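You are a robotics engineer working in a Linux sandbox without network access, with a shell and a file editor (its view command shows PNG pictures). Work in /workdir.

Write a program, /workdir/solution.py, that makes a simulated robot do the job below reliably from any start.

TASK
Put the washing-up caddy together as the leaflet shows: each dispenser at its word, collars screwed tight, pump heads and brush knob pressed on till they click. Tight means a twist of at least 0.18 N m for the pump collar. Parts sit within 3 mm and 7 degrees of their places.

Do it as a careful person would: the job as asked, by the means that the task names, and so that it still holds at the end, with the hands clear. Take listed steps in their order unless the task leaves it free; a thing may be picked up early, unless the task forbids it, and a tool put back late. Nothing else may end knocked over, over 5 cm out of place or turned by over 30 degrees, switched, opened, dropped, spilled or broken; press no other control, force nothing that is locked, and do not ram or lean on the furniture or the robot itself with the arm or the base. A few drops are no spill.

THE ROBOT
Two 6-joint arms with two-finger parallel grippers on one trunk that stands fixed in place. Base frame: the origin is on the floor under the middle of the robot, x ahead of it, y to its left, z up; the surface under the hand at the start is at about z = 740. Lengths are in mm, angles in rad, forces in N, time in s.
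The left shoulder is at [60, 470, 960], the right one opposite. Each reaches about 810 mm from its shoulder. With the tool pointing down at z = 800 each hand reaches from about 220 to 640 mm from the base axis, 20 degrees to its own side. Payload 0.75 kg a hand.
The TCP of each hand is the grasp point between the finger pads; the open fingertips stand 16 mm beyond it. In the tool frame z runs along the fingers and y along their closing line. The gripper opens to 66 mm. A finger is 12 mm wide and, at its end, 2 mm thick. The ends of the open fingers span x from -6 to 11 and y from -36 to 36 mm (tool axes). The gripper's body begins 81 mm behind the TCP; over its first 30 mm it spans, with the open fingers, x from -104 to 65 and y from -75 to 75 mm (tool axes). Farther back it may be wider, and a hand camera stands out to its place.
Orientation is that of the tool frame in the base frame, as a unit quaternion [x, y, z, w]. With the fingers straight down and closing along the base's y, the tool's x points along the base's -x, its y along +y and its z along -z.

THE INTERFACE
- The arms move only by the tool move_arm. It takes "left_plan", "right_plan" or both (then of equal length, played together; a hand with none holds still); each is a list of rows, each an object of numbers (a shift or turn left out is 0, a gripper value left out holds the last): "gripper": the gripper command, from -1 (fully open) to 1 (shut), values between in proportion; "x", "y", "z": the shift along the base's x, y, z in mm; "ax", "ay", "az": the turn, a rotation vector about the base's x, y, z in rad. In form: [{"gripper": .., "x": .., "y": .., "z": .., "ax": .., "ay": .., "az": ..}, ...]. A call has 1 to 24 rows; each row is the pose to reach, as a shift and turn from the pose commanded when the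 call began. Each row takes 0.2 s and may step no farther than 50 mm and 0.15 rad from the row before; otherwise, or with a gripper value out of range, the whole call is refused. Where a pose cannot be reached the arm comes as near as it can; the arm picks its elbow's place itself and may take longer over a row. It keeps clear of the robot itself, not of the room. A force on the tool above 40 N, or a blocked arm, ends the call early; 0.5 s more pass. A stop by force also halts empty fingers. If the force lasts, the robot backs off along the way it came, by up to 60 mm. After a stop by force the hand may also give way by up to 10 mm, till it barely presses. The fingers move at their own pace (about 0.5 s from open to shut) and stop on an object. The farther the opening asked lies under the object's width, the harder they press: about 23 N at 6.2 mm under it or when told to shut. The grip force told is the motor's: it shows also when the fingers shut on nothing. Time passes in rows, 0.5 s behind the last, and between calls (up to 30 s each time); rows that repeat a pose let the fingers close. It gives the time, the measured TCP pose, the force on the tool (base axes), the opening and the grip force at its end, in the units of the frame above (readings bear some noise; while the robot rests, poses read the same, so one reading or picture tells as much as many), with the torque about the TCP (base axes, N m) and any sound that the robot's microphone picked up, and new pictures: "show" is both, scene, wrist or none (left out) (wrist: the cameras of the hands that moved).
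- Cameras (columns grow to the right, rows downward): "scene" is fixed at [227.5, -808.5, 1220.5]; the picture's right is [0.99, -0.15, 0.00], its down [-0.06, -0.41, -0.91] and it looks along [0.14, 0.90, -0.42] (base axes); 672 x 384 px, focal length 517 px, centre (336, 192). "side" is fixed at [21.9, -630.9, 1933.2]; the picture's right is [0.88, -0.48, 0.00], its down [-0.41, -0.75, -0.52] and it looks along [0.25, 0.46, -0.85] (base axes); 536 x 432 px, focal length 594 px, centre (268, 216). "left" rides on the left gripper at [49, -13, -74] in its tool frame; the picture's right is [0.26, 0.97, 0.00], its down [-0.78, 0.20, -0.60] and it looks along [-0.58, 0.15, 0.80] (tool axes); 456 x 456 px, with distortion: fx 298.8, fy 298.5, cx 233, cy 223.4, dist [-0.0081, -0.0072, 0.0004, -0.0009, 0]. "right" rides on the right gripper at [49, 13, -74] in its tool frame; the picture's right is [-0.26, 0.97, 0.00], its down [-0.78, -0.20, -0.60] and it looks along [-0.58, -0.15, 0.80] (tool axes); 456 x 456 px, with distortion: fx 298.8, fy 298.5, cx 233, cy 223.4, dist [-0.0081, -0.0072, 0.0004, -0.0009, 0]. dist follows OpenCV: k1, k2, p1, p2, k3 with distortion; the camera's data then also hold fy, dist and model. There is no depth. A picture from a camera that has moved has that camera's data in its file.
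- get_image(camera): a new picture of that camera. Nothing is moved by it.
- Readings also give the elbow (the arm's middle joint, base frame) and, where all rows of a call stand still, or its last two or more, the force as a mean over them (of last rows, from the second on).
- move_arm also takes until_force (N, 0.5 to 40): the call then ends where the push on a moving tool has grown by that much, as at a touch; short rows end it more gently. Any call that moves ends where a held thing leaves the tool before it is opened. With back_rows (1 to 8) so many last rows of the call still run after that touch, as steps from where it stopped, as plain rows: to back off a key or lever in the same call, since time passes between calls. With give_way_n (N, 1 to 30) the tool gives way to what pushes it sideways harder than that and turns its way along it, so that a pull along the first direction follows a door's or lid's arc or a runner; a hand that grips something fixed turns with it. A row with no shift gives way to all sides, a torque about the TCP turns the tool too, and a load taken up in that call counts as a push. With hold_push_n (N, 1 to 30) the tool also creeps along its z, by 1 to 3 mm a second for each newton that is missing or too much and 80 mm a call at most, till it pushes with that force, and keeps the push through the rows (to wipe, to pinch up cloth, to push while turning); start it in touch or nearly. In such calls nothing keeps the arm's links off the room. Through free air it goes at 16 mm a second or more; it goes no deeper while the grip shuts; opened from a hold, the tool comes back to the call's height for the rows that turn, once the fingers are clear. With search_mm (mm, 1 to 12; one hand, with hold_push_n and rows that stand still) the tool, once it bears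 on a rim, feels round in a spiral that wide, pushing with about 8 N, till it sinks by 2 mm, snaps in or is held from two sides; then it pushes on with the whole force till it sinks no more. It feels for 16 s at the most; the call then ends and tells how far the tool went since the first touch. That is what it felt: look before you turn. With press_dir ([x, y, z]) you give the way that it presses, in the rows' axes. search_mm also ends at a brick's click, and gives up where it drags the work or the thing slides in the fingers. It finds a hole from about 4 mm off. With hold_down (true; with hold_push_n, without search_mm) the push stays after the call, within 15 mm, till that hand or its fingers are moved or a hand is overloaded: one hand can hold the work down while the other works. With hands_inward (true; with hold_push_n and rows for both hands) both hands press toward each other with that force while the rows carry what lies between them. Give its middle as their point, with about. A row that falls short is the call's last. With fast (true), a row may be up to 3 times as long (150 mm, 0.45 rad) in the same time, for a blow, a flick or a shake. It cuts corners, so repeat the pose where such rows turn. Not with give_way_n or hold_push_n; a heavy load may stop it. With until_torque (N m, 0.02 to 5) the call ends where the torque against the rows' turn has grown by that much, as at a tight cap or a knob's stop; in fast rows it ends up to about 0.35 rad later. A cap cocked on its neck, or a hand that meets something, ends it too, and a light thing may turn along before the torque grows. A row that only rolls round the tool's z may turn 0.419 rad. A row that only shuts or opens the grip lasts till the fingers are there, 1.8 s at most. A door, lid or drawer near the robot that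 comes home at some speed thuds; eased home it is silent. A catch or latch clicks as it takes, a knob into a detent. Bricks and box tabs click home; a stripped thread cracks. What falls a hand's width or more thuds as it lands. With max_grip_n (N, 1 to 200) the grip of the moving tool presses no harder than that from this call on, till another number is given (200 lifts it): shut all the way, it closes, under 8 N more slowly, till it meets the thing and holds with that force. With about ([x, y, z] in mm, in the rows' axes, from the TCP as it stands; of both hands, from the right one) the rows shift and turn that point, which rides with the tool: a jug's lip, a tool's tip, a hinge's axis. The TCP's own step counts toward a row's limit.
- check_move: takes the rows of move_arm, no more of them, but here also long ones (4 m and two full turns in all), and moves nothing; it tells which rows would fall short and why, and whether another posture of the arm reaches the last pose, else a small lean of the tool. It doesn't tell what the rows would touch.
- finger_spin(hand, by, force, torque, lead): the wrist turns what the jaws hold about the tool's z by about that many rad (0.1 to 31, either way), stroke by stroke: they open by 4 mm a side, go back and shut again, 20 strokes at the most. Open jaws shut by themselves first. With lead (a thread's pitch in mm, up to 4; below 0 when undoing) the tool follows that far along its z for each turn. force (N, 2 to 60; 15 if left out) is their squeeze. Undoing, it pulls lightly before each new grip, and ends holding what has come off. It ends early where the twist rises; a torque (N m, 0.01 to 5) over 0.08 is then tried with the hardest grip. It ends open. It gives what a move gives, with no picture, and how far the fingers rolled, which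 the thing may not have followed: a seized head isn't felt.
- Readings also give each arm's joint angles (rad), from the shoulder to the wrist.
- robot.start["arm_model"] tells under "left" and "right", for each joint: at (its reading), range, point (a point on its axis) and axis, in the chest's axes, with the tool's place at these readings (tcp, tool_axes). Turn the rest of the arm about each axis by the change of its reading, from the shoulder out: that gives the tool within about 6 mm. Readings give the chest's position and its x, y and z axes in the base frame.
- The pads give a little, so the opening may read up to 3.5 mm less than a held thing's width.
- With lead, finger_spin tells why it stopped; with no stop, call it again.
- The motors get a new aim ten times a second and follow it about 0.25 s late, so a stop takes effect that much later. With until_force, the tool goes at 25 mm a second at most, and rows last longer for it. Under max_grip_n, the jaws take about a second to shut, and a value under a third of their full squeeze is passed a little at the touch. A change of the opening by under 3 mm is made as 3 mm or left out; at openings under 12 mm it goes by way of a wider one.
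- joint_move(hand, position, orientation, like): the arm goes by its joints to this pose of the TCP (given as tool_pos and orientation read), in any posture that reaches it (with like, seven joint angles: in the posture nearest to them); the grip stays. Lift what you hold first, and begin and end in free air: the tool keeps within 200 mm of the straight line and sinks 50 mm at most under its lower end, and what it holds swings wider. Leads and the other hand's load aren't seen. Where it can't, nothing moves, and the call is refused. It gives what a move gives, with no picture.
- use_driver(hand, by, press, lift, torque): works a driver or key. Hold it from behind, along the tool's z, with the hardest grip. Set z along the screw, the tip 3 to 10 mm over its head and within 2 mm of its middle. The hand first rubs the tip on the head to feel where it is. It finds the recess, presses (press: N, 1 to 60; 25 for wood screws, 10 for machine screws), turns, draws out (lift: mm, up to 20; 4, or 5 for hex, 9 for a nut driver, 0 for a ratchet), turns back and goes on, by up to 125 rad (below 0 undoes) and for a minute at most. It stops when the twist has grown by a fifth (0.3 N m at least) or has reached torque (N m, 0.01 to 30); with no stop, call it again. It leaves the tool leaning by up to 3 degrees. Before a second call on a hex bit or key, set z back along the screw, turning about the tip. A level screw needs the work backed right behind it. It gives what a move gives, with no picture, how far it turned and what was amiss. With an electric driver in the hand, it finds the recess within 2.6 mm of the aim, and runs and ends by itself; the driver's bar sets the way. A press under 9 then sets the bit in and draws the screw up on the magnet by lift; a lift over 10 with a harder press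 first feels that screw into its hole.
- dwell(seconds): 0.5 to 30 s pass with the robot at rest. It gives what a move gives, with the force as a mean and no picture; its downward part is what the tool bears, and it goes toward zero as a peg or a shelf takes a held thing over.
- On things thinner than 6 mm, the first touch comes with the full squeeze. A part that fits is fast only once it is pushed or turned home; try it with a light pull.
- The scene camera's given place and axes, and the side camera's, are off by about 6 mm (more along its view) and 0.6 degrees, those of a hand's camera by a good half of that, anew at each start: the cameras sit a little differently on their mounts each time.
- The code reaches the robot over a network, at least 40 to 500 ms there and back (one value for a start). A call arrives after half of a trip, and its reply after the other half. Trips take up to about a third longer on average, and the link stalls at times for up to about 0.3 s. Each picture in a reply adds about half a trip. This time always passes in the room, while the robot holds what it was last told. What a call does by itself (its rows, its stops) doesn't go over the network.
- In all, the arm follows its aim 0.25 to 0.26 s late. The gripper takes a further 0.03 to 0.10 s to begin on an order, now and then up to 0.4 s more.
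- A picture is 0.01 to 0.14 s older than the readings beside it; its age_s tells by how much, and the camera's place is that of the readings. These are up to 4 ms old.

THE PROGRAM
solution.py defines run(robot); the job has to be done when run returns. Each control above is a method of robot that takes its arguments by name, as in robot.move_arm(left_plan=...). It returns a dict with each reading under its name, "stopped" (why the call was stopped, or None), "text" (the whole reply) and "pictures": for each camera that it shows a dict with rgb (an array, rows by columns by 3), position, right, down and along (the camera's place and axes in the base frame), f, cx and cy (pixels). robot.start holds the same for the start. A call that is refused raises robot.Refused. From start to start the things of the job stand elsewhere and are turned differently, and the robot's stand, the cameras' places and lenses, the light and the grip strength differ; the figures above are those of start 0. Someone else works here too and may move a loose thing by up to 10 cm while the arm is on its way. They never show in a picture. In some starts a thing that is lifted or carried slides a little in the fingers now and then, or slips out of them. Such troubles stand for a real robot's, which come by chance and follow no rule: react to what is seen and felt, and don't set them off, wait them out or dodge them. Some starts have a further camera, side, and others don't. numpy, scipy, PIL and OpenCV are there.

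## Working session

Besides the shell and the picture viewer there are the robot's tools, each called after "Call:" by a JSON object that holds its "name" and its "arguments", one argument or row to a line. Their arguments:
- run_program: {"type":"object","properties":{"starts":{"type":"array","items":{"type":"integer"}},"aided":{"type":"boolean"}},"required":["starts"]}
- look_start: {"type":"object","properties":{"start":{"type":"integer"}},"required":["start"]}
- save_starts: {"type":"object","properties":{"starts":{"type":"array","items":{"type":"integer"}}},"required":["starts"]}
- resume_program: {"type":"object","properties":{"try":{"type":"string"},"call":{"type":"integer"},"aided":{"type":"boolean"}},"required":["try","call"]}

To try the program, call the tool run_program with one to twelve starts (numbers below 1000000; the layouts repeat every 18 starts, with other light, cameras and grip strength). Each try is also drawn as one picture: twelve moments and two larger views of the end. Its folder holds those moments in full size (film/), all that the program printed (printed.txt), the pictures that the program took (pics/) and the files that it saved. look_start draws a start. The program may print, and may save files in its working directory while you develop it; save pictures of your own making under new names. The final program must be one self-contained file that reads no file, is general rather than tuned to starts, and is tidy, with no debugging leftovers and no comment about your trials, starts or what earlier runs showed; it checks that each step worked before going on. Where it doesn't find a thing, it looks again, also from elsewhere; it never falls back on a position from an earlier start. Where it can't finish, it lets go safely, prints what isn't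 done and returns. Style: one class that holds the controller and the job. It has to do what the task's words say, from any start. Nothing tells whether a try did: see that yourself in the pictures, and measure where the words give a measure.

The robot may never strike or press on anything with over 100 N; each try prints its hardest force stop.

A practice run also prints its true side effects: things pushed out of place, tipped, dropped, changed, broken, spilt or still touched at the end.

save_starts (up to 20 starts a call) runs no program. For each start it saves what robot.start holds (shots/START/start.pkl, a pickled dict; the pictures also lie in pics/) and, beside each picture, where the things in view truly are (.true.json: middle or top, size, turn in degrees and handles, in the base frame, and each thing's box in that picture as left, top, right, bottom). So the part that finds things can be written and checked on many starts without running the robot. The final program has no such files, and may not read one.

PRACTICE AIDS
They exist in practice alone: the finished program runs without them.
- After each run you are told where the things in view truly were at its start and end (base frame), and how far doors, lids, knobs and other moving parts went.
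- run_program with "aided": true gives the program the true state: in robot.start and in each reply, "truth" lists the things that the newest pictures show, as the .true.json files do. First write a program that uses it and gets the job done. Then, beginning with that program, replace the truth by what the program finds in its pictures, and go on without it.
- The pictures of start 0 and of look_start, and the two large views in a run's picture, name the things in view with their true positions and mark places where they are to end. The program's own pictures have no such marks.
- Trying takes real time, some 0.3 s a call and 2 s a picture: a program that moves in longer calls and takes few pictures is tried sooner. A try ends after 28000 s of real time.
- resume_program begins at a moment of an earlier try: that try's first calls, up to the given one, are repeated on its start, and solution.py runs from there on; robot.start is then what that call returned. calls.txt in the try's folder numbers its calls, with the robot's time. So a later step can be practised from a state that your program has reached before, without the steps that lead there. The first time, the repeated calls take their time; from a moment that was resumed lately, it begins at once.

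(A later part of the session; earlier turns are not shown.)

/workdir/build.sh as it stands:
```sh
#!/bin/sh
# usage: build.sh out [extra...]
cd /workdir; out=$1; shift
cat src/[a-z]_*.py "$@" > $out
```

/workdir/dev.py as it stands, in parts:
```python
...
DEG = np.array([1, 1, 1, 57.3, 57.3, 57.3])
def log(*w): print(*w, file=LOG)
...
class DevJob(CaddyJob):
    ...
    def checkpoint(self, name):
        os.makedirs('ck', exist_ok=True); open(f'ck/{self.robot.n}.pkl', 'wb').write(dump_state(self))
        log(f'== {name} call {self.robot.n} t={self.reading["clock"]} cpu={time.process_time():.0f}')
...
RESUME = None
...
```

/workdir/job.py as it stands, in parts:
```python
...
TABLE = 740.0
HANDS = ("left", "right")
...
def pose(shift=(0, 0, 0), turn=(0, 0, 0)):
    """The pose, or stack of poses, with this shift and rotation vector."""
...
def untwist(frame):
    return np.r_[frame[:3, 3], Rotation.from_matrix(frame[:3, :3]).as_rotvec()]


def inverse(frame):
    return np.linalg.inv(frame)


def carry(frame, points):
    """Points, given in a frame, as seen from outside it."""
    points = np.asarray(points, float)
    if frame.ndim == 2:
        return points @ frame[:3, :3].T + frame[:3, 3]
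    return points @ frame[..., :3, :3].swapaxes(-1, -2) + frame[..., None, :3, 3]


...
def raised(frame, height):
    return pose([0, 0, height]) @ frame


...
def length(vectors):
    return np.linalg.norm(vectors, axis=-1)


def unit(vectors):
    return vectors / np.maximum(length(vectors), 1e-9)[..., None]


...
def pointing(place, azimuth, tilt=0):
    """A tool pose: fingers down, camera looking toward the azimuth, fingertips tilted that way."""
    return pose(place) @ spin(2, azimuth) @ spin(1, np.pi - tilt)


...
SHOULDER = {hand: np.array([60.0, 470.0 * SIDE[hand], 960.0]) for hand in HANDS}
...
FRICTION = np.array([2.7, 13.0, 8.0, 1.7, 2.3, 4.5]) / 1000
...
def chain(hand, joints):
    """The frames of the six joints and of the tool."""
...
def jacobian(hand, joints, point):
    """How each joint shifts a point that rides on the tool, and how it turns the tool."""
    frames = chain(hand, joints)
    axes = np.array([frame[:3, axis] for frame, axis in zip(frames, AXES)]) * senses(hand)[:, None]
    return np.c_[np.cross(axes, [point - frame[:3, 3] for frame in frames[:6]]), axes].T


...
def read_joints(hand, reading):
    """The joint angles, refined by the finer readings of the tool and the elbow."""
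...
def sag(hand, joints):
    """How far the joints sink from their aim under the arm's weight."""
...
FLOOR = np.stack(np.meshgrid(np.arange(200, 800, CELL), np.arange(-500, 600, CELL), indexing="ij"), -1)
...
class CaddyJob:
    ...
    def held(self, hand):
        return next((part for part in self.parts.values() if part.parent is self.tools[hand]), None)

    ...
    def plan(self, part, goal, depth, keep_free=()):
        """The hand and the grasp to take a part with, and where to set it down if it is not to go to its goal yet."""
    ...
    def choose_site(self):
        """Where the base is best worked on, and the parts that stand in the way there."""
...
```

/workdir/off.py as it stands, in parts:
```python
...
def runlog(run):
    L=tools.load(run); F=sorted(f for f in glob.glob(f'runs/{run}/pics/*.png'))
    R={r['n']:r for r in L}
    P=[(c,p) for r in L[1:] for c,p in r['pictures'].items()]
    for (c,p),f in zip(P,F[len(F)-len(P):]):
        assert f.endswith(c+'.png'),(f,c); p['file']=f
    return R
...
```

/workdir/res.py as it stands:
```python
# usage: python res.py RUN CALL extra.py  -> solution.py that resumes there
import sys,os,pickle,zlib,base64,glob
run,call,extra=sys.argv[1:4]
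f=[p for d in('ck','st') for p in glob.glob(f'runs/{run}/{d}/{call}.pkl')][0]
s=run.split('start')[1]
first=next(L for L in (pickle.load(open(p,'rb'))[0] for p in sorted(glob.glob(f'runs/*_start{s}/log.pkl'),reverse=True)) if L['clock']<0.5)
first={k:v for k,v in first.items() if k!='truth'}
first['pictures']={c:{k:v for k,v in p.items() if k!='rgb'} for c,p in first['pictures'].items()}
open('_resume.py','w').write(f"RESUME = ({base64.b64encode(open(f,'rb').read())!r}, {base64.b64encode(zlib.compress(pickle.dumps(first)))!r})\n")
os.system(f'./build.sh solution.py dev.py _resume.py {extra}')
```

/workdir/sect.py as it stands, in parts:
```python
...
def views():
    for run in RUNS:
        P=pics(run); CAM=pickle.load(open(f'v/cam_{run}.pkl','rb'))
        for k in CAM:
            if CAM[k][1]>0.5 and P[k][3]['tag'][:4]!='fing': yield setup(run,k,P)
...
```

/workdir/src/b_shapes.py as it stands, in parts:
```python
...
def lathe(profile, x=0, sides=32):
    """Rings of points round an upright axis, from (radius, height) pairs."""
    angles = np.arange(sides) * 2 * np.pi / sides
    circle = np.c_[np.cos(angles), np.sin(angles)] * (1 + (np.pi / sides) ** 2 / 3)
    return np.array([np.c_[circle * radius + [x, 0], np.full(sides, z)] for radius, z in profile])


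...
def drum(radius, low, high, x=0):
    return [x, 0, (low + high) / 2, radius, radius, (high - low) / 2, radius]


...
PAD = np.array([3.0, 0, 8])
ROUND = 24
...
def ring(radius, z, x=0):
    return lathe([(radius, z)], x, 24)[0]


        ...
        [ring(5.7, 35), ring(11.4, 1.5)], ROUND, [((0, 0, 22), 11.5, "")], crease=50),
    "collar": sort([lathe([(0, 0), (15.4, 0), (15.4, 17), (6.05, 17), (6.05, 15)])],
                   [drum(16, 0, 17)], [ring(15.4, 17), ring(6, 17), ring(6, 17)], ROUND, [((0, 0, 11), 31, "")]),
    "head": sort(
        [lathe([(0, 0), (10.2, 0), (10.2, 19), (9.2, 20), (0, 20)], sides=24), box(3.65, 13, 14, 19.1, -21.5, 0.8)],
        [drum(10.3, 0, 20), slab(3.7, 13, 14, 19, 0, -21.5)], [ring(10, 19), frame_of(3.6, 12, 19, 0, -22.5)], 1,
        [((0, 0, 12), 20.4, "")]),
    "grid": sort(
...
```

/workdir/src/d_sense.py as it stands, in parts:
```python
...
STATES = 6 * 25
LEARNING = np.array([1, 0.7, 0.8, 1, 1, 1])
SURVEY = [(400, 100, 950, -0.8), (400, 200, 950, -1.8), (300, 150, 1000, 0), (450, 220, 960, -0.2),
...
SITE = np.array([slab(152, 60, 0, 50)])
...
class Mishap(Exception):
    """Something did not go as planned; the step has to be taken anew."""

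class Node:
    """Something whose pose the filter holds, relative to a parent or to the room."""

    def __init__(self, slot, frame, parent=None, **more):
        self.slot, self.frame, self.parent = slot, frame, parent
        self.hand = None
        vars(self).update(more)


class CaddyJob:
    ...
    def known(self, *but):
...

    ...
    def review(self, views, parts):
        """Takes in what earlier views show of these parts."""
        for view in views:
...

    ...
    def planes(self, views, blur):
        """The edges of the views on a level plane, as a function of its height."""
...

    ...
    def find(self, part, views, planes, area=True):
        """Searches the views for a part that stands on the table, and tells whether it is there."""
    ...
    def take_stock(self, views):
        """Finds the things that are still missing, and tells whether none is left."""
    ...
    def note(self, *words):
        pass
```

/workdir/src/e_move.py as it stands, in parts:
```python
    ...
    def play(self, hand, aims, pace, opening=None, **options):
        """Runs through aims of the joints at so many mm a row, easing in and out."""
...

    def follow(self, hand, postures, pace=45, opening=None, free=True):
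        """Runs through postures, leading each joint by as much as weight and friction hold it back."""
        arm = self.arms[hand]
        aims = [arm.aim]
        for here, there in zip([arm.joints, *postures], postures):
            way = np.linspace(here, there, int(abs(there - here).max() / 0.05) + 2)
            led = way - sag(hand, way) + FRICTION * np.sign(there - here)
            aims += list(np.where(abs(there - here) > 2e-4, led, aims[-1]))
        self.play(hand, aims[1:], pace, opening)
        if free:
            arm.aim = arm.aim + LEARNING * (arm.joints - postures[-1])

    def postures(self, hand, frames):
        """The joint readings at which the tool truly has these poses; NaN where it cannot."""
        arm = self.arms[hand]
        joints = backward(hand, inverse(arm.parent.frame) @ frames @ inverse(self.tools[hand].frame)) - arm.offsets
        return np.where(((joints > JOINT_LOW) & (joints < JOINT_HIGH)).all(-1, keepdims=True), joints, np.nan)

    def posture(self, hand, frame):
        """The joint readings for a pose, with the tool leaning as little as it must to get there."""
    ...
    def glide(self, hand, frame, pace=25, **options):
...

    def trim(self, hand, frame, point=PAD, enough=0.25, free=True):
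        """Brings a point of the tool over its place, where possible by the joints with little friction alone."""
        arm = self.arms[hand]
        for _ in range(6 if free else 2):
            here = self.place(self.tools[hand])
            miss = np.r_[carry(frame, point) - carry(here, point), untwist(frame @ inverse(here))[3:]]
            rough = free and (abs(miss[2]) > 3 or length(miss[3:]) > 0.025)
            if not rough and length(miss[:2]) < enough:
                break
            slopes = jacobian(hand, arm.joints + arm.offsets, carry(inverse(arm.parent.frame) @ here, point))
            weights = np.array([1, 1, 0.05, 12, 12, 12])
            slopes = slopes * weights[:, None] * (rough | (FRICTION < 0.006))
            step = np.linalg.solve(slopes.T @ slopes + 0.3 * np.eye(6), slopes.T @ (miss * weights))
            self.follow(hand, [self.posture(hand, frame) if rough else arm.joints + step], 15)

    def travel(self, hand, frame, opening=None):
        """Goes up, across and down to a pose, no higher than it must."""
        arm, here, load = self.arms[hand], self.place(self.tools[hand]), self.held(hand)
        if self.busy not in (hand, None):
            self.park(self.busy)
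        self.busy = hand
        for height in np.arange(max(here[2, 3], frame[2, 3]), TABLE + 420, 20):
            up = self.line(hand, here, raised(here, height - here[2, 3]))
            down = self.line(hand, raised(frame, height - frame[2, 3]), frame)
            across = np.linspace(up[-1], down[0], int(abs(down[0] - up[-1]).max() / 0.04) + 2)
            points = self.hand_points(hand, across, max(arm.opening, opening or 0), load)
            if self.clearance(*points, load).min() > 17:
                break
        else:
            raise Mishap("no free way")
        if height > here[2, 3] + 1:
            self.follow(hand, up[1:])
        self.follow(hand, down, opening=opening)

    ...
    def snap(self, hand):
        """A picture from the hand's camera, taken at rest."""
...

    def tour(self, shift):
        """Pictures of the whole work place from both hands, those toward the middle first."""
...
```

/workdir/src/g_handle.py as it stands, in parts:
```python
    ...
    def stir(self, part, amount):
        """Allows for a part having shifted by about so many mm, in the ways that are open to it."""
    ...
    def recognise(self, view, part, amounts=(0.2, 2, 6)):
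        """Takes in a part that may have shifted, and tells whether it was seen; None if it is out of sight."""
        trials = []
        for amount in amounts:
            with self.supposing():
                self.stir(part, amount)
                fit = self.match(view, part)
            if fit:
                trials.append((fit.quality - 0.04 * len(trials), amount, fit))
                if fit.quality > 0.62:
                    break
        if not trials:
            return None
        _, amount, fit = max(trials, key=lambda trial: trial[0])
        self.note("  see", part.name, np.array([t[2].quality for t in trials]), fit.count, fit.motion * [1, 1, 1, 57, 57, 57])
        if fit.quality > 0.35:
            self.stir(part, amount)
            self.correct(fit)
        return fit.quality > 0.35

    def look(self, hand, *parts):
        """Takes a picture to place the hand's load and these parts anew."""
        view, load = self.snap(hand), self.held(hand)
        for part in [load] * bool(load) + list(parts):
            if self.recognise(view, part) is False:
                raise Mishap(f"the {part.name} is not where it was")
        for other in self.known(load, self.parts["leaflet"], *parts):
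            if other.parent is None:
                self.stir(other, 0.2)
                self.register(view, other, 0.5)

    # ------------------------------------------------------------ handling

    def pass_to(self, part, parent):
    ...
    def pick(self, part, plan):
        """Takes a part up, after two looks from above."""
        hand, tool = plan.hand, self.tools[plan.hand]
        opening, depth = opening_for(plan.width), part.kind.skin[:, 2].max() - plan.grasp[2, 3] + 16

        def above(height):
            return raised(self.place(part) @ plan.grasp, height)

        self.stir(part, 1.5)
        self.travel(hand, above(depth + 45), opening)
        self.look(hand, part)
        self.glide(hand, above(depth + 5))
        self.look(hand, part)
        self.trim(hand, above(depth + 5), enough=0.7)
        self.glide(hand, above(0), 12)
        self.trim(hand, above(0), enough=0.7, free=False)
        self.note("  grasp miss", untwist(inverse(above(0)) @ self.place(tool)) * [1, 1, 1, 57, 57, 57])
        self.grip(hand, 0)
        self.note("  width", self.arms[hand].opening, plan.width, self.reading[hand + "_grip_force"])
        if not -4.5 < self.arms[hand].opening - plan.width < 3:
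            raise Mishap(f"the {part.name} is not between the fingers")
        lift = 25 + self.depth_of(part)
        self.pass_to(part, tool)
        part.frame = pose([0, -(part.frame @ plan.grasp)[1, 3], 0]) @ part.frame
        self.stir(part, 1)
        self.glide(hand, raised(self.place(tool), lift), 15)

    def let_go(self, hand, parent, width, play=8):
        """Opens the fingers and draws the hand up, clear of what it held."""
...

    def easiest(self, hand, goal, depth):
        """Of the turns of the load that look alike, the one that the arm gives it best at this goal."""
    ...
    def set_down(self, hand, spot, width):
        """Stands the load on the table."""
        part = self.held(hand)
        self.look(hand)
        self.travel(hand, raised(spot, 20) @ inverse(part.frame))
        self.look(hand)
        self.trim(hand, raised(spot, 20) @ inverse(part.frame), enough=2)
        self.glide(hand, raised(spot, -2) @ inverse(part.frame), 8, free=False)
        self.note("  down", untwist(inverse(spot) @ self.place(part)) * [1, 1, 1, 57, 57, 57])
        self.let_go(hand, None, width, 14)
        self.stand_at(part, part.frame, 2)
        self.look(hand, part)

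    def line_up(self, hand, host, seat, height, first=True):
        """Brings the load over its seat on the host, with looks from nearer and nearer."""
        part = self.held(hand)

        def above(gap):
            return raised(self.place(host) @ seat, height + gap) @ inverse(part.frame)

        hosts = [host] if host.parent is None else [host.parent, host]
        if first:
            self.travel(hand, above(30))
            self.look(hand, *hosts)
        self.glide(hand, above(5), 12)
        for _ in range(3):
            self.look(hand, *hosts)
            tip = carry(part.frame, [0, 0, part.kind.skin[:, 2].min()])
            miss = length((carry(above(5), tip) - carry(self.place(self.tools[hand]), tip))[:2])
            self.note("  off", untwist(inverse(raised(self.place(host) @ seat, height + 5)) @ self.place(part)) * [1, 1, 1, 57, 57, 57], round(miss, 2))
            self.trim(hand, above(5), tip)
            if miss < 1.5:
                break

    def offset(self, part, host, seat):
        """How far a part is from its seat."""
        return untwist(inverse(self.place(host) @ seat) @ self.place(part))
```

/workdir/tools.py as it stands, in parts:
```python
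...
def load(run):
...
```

View /workdir/v/a.png

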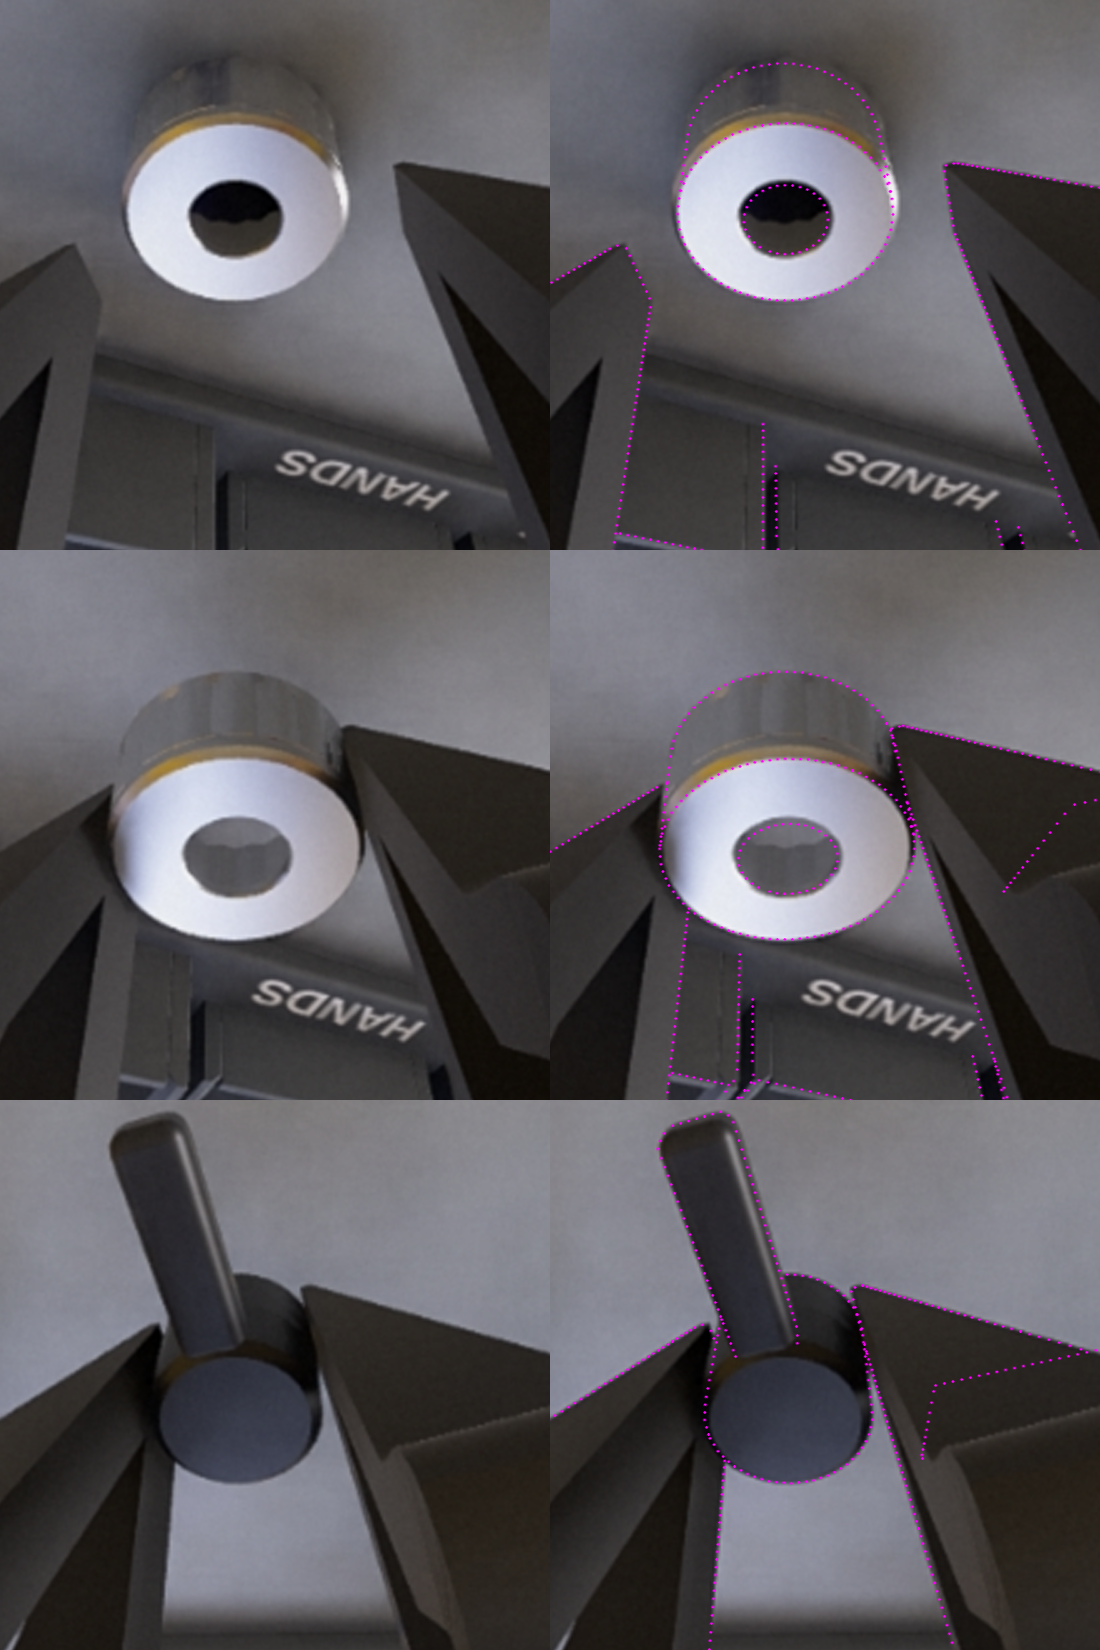

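```bash
cd /workdir && python - <<'E'
s=open('src/b_shapes.py').read()
s=s.replace('''[lathe([(0, 0), (15.4, 0), (15.4, 17), (6.05, 17), (6.05, 15)])],
                   [drum(16, 0, 17)], [ring(15.4, 17), ring(6, 17), ring(6, 17)], ROUND, [((0, 0, 11), 31, "")]),''','''[lathe([(0, 0), (16, 0), (16, 15.7), (15.05, 17), (6.6, 17), (6.6, 16.9)])],
                   [drum(16, 0, 17)], [ring(15, 17), ring(6.6, 17), ring(6.6, 17)], ROUND, [((0, 0, 11), 32, "")],
                   crease=50),''')
s=s.replace("[lathe([(0, 0), (10.2, 0), (10.2, 19), (9.2, 20), (0, 20)], sides=24)","[lathe([(0, 0), (10.4, 0), (10.4, 18.6), (9.35, 20), (0, 20)], sides=24)")
s=s.replace('[((0, 0, 12), 20.4, "")]),','[((0, 0, 12), 21, "")], crease=50),')
open('src/b_shapes.py','w').write(s)

s=open('src/d_sense.py').read()
s=s.replace("LEARNING = np.array([1, 0.7, 0.8, 1, 1, 1])","LEARNING = 0.3")
s=s.replace('''class Node:''','''class Missing(Mishap):
    """A part is not where it was believed to be."""

    def __init__(self, part):
        super().__init__(f"the {part.name} is not where it was")
        self.part = part


class Node:''')
open('src/d_sense.py','w').write(s)

s=open('src/e_move.py').read()
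a=s.index("    def follow("); b=s.index("    def postures(")
s=s[:a]+'''    def follow(self, hand, postures, pace=45, opening=None, free=True):
        """Runs through postures, leading each joint by as much as weight and friction hold it back."""
        arm, aims = self.arms[hand], []
        lead = arm.aim + sag(hand, arm.joints) - arm.joints
        for here, there in zip([arm.joints, *postures], postures):
            way = np.linspace(here, there, int(abs(there - here).max() / 0.05) + 2)
            moving = abs(there - here) > 2e-4
            lead = np.where(moving, FRICTION * np.sign(there - here), 0.3 * np.clip(lead, -FRICTION, FRICTION))
            aims += list(way - sag(hand, way) + lead)
        self.play(hand, aims, pace, opening)
        if free:
            arm.aim = arm.aim + LEARNING * np.clip(arm.joints - postures[-1], -0.03, 0.03)

'''+s[b:]
a=s.index("    def trim("); b=s.index("    def travel(")
s=s[:a]+'''    def miss(self, hand, frame, point):
        """The shift of a point on the tool and the turn that are lacking to a pose, and how the joints make them."""
        arm, here = self.arms[hand], self.place(self.tools[hand])
        slopes = jacobian(hand, arm.joints + arm.offsets, carry(inverse(arm.parent.frame) @ here, point))
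        return np.r_[carry(frame, point) - carry(here, point), untwist(frame @ inverse(here))[3:]], slopes

    def home_in(self, hand, frame, within=2.5):
        """Mends what a move has left between the tool and its pose."""
        for _ in range(3):
            miss = self.miss(hand, frame, PAD)[0]
            if length(miss[:3]) < within and length(miss[3:]) < 0.025:
                break
            self.follow(hand, [self.posture(hand, frame)], 15)

    def trim(self, hand, frame, point, within):
        """Sets the wrist so that the shoulder alone takes a point of the tool to its place; gives that last step.

        The wrist's joints have the least friction, and joints that are left at rest add no error.
        """
        arm = self.arms[hand]
        for remaining in range(8, -1, -1):
            miss, slopes = self.miss(hand, frame, point)
            step = np.zeros(6)
            step[[1, 3, 4]] = np.linalg.solve(slopes[:3, [1, 3, 4]], miss[:3])
            step[3:5] *= abs(step[3:5]) * length(slopes[:2, 3:5].T) > within
            if not (remaining and step[3:5].any()):
                return step * [0, 1, 0, 0, 0, 0]
            self.follow(hand, [arm.joints + step * [0, 0, 0, 1, 1, 0]], 15)

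'''+s[b:]
open('src/e_move.py','w').write(s)

s=open('src/g_handle.py').read()
s=s.replace("        return fit.quality > 0.35\n","        return bool(fit.quality > 0.35)\n")
s=s.replace('raise Mishap(f"the {part.name} is not where it was")','raise Missing(part)')
s=s.replace('''        self.trim(hand, above(depth + 5), enough=0.7)
        self.glide(hand, above(0), 12)
        self.trim(hand, above(0), enough=0.7, free=False)
''','''        self.home_in(hand, above(depth + 5))
        self.glide(hand, above(0), 12, free=False)
''')
s=s.replace("self.trim(hand, raised(spot, 20) @ inverse(part.frame), enough=2)","self.home_in(hand, raised(spot, 20) @ inverse(part.frame), 4)")
a=s.index("    def line_up("); b=s.index("    def offset(")
s=s[:a]+'''    def line_up(self, hand, host, seat, height, first=True):
        """Brings the load over its seat on the host, with looks from nearer and nearer."""
        part = self.held(hand)

        def above(gap):
            return raised(self.place(host) @ seat, height + gap) @ inverse(part.frame)

        hosts = [host] if host.parent is None else [host.parent, host]
        if first:
            self.travel(hand, above(30))
            self.look(hand, *hosts)
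        self.glide(hand, above(5), 12)
        for _ in range(3):
            self.look(hand, *hosts)
            before = self.arms[hand].joints
            self.note("  off", untwist(inverse(raised(self.place(host) @ seat, height + 5)) @ self.place(part)) * [1, 1, 1, 57, 57, 57])
            self.home_in(hand, above(5))
            if before is self.arms[hand].joints:
                break

    def enter(self, hand, host, seat, height, point, within):
        """Lowers the load, from just above, into the mouth of its seat."""
        part, arm = self.held(hand), self.arms[hand]
        step = self.trim(hand, raised(self.place(host) @ seat, height) @ inverse(part.frame), carry(part.frame, point), within)
        self.follow(hand, [arm.joints + step + [0, 0.008, 0, 0, 0, 0]], 5, free=False)
        self.note("  entered", (self.offset(part, host, seat) - [0, 0, height, 0, 0, 0]) * [1, 1, 1, 57, 57, 57])

'''+s[b:]
s=s.replace('''    # ------------------------------------------------------------ handling
''','''    def search(self, part):
        """Finds a part anew: first round the place where it was, then all over the table."""
        place = self.place(part)[:3, 3]
        hand = min(HANDS, key=lambda hand: length(place - SHOULDER[hand]))
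        ahead = unit((place - SHOULDER[hand]) * [1, 1, 0])
        part.found, part.parent, views = False, None, []
        for step, turn in ((-120, 0), (-30, 0.7), (50, 0), (-30, -0.7)):
            spot = [*(place + step * ahead)[:2], TABLE + 210]
            self.travel(hand, pointing(spot, np.arctan2(ahead[1], ahead[0]) + turn), 66)
            views.append(self.snap(hand))
        self.review(views, self.known())
        if not self.find(part, views, self.planes(views, 1.2), length(FLOOR - place[:2]) < 170):
            raise Missing(part)

    # ------------------------------------------------------------ handling
''')
open('src/g_handle.py','w').write(s)
E
cat > x2.py <<'E'
VERBOSE = False
def retry(J, f):
    for _ in range(3):
        try: return f()
        except Missing as e:
            log('MISSING', e); J.search(e.part)
def experiment(J):
    if not RESUME:
        assert J.take_stock(J.tour(np.array([0, 50, 0])))
        J.checkpoint('survey')
    base = J.parts['base']
    site, blocking = J.choose_site(); log(site[:2, 3], [p.name for p in blocking])
    for p in blocking:
        def f():
            P = J.plan(p, site @ pose([0, 0, 100]), 20, [(SITE, site)]); log(p.name, P.hand, P.tilt, P.spot[:2, 3])
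            J.pick(p, P); J.set_down(P.hand, P.spot, P.width)
        retry(J, f)
        J.checkpoint('cleared')
    def f():
        P = J.plan(base, site, 0); log(P.hand, P.tilt)
        J.pick(base, P); J.set_down(P.hand, site, P.width)
    retry(J, f)
    J.checkpoint('base')
    for n, x in (('DISH dispenser', -108.1), ('HANDS dispenser', -42.1)):
      def f():
        p = J.parts[n]; seat = pose([x, 0, 10.3])
        P = J.plan(p, J.place(base) @ seat, 21); log(n, P.hand, P.tilt, P.width, P.spot)
        J.pick(p, P); J.look(P.hand)
        seat = seat @ J.easiest(P.hand, J.place(base) @ seat, 21)
        J.line_up(P.hand, base, seat, 21)
        J.enter(P.hand, base, seat, 19, [0, 0, 0], 0.6)
        J.glide(P.hand, raised(J.place(base) @ seat, -2) @ inverse(p.frame), 8, free=False)
        log('seated', J.offset(p, base, seat) * DEG)
        J.let_go(P.hand, base, P.width)
        J.stir(p, 1); J.look(P.hand, base, p); log('after', J.offset(p, base, seat) * DEG)
        J.checkpoint(n)
      retry(J, f)
E
python res.py 013_start0 79 x2.py
cat > lg.sh <<'E'
#!/bin/sh
cut -c1-${3:-160} /workdir/runs/$1/log.txt | grep -v "^    [a-zA-Z~^]" | tail -${2:-60}
E
chmod +x lg.sh
```

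```text
(no output)
```

Call:
{"name": "resume_program", "arguments": {
  "try": "013_start0",
  "call": 79,
  "aided": true
}}

```text
start 0: the program ran to its end; ended at 254 s after 43 calls; force stops 1, the hardest at 40 N; side effects: sinkset base is still touched; picture: runs/014_start0/film.png
truly, at the start (base frame, mm): caddy base middle [502.0, 9.0, 760.0], turned -86.0 degrees; dish soap dispenser middle [417.0, 367.0, 794.0], turned -117.0 degrees; soap pump middle [520.0, -213.0, 819.0], turned -97.0 degrees; hand soap dispenser middle [321.0, 163.0, 794.0], turned -7.0 degrees; soap pump middle [580.0, -220.0, 819.0], turned -97.0 degrees; drain grid middle [622.0, 303.0, 768.0], turned 131.0 degrees; pumice block middle [385.0, 247.0, 767.0], turned 45.0 degrees; laundry soap bar middle [422.0, -279.0, 767.0], turned 87.0 degrees; brush dish middle [384.0, -178.0, 752.0], turned -21.0 degrees; brush head middle [311.0, -288.0, 764.0], turned -139.0 degrees; pump collar middle [409.0, -14.0, 748.0], turned -70.0 degrees; pump head middle [309.0, 3.0, 750.0], turned 125.0 degrees; pump collar middle [355.0, 88.0, 748.0], turned -33.0 degrees; pump head middle [358.0, -108.0, 750.0], turned -72.0 degrees; brush knob middle [604.0, -117.0, 756.0], turned 68.0 degrees; pump block middle [550.0, -217.0, 776.0], turned -97.0 degrees
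truly, at the end (base frame, mm): caddy base middle [485.0, -1.0, 763.0], turned -87.0 degrees; dish soap dispenser middle [417.0, 367.0, 794.0], turned -117.0 degrees; soap pump middle [520.0, -213.0, 819.0], turned -97.0 degrees; hand soap dispenser middle [321.0, 163.0, 794.0], turned -7.0 degrees; soap pump middle [580.0, -220.0, 819.0], turned -97.0 degrees; drain grid middle [622.0, 303.0, 768.0], turned 131.0 degrees; pumice block middle [385.0, 247.0, 767.0], turned 45.0 degrees; laundry soap bar middle [422.0, -279.0, 767.0], turned 87.0 degrees; brush dish middle [384.0, -178.0, 752.0], turned -21.0 degrees; brush head middle [311.0, -288.0, 764.0], turned -139.0 degrees; pump collar middle [313.0, -63.0, 748.0], turned -55.0 degrees; pump head middle [309.0, 3.0, 750.0], turned 125.0 degrees; pump collar middle [479.0, 214.0, 748.0], turned -132.0 degrees; pump head middle [309.0, -217.0, 750.0], turned -14.0 degrees; brush knob middle [604.0, -117.0, 756.0], turned 68.0 degrees; pump block middle [550.0, -217.0, 776.0], turned -97.0 degrees
    ~~~~~~~~~~~^^^^^^^^^^^^^^^^^^^^^^^^^^^^^
  File "solution.py", line 1394, in follow
    CaddyJob.follow(self, hand, postures, pace, opening, free)
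    ~~~~~~~~~~~~~~~^^^^^^^^^^^^^^^^^^^^^^^^^^^^^^^^^^^^^^^^^^^
  File "solution.py", line 974, in follow
    self.play(hand, aims, pace, opening)
    ~~~~~~~~~^^^^^^^^^^^^^^^^^^^^^^^^^^^
  File "solution.py", line 963, in play
    raise Mishap(self.reading["stopped"])
<run_path>.Mishap: stopped in row 3 (right hand): the force on the tool passed its limit at 40 N (the readings are from after the stop); the commanded pose is now the measured one
```

```bash
cd /workdir && ./lg.sh 014_start0 70 | grep -v "^  File"; export OMP_NUM_THREADS=1 OPENBLAS_NUM_THREADS=1; python - <<'E'
from off import *
R=runlog('014_start0')
for n in sorted(R)[-9:]:
    r=R[n]; print(n,r['right_tool_pos'],r['right_force'],r['right_wrist_torque'],r['right_grip_width'],1000*(r['aim']+sag('right',r['aim'])-read_joints('right',r)))
E
```

```text
[410.   0.] ['second collar']
second collar left 0.17453292519943295 [480. 210.]
 snap 83 left
  see second collar [0.78] 126 [-0.3   0.52  0.34 -0.06 -0.04 -0.  ]
 snap 85 left
  see second collar [0.   0.   0.02] 145 [0. 0. 0. 0. 0. 0.]
MISSING the second collar is not where it was
 snap 88 left
 snap 91 left
 snap 93 left
 snap 95 left
second collar 0.52
second collar left 0.17453292519943295 [480. 210.]
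 snap 97 left
  see second collar [0.73] 124 [ 0.28  0.62  0.33 -0.01  0.06 -0.  ]
 snap 99 left
  see second collar [0.73] 146 [ 0.19  0.13 -0.04  0.1  -0.05  0.  ]
  grasp miss [-0.23  0.87 -1.34 -0.17  0.08 -0.31]
  width 30.9 32 22.8
 snap 103 left
  see second collar [0.84] 157 [-0.01  0.    0.39  0.09 -0.16 -0.03]
 snap 106 left
  see second collar [0.82] 157 [-0.14 -0.1   0.13 -0.01  0.04 -0.02]
  down [-0.42  0.36  0.85  0.24  0.   -0.1 ]
 snap 110 left
  see second collar [0.81] 143 [-0.16  0.41 -0.36 -0.06 -0.04 -0.  ]
== cleared call 110 t=229.7 cpu=6
right 0.3490658503988659
 snap 114 right
  see base [0.55 0.54 0.53] 307 [ 0.96  0.39 -0.26  0.05 -0.09 -0.  ]
 snap 116 right
  see base [0.43 0.45 0.44] 283 [-0.23  0.02 -0.38 -0.01  0.02  0.02]
  grasp miss [ 0.36 -0.22 -1.45 -0.13  0.12  0.01]
  width 3.8 4 23.1
 snap 120 right
  see base [0.74] 124 [ 2.15 -0.14 -1.31 -0.07 -0.53 -0.78]
  !! 122 move_arm stopped in row 3 (right hand): the force on the tool passed its limit at 40 N (the readings are from after the stop); the commanded pose is no
Traceback (most recent call last):
<run_path>.Mishap: stopped in row 3 (right hand): the force on the tool passed its limit at 40 N (the readings are from after the stop); the commanded pose is n

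114 [465.0, -9.7, 845.5] [-3.9, -4.0, 2.2] [-0.1, 0.05, 0.04] 17.9 [ 1.38 13.03  9.19  4.22 -8.66 -5.92]
115 [465.6, -9.4, 806.2] [1.0, 1.1, 3.1] [-0.16, 0.14, 0.09] 17.9 [  1.16  13.86  11.98   1.98 -10.9   -2.47]
116 [465.5, -9.5, 805.8] [-0.3, 0.1, 3.5] [-0.18, 0.13, 0.12] 17.9 [ 0.83 13.13 10.45  1.93 -8.11 -2.98]
117 [466.0, -9.6, 783.2] [0.7, 0.9, 3.5] [-0.23, 0.14, 0.09] 17.9 [ 3.98 14.32 10.49  3.19 -9.61 -5.54]
118 [465.3, -9.8, 781.7] [7.9, 5.5, 8.4] [-0.46, 0.23, 0.13] 3.8 [ 3.78 15.77  1.78 -0.24 -1.33 -6.83]
119 [461.4, -13.6, 785.5] [19.5, 18.3, -14.0] [-0.09, 0.26, 0.01] 3.8 [  0.12 -51.74  -0.14   1.97  -3.53  -9.52]
120 [461.5, -13.6, 785.6] [21.5, 20.4, -14.7] [-0.16, 0.29, 0.06] 3.8 [  0.3  -42.34  -2.91   0.68  -1.33  -5.08]
121 [455.7, -19.4, 788.6] [20.4, 18.1, -20.5] [0.33, -0.07, -0.14] 3.8 [  1.52 -68.05 -14.64  -5.49  13.92  -0.68]
122 [448.4, -18.6, 788.1] [-10.7, -10.1, -0.4] [0.19, -0.04, -0.02] 3.8 [ 123.52 -251.3   491.64   39.24 -360.33   47.94]
```

View /workdir/runs/014_start0/film.png

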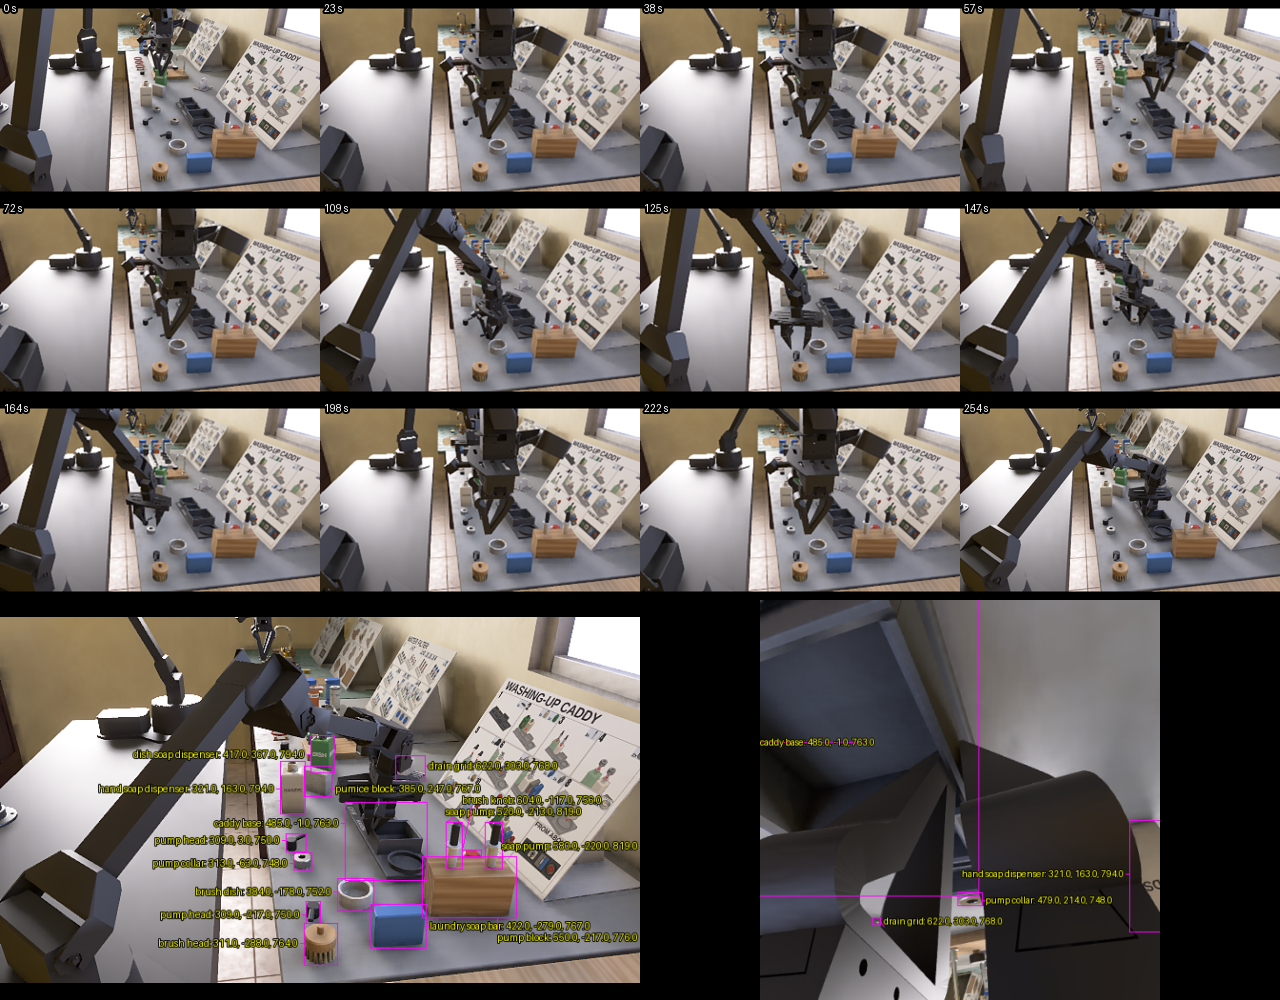

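```bash
cd /workdir && export OMP_NUM_THREADS=1 OPENBLAS_NUM_THREADS=1 && cat > t8.py <<'E'
from off import *
np.set_printoptions(precision=3)
X=[];Y=[];Z=[]
for run in sys.argv[1:]:
    for r in tools.load(run):
        if 'aim' in r and not r['stopped']:
            h=r['hand']; q=read_joints(h,r); fr=chain(h,q)
            Jm=jacobian(h,q,fr[4][:3,3]); Jm[:3]/=1000
            X.append(r['aim']+sag(h,q)-q); Y.append(-Jm.T@np.r_[r.get(h+'_mean force',r[h+'_force']),r[h+'_wrist_torque']])
X,Y=np.array(X),np.array(Y)
for j in range(6):
    k=np.polyfit(X[:,j],Y[:,j],1); print(j,'k',k,'corr',np.corrcoef(X[:,j],Y[:,j])[0,1].round(2),'sym',Y[:,j].std()/X[:,j].std(),'range',np.percentile(Y[:,j],[2,10,90,98]))
E
python t8.py 013_start0 014_start0
```

```text
0 k [16.194 -0.003] corr 0.26 sym 62.11512395210283 range [-0.429 -0.299  0.243  0.562]
1 k [132.654  -0.414] corr 0.91 sym 145.6805064680478 range [-5.291 -2.353  1.697  4.133]
2 k [91.969 -0.003] corr 0.74 sym 124.72870220816574 range [-1.345 -1.094  0.964  2.033]
3 k [5.129 0.003] corr 0.21 sym 24.411894438982564 range [-0.102 -0.083  0.074  0.101]
4 k [19.787 -0.069] corr 0.5 sym 39.25081487720334 range [-0.409 -0.28   0.255  0.286]
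5 k [1.213 0.006] corr 0.16 sym 7.673796897365962 range [-0.074 -0.043  0.054  0.078]
```

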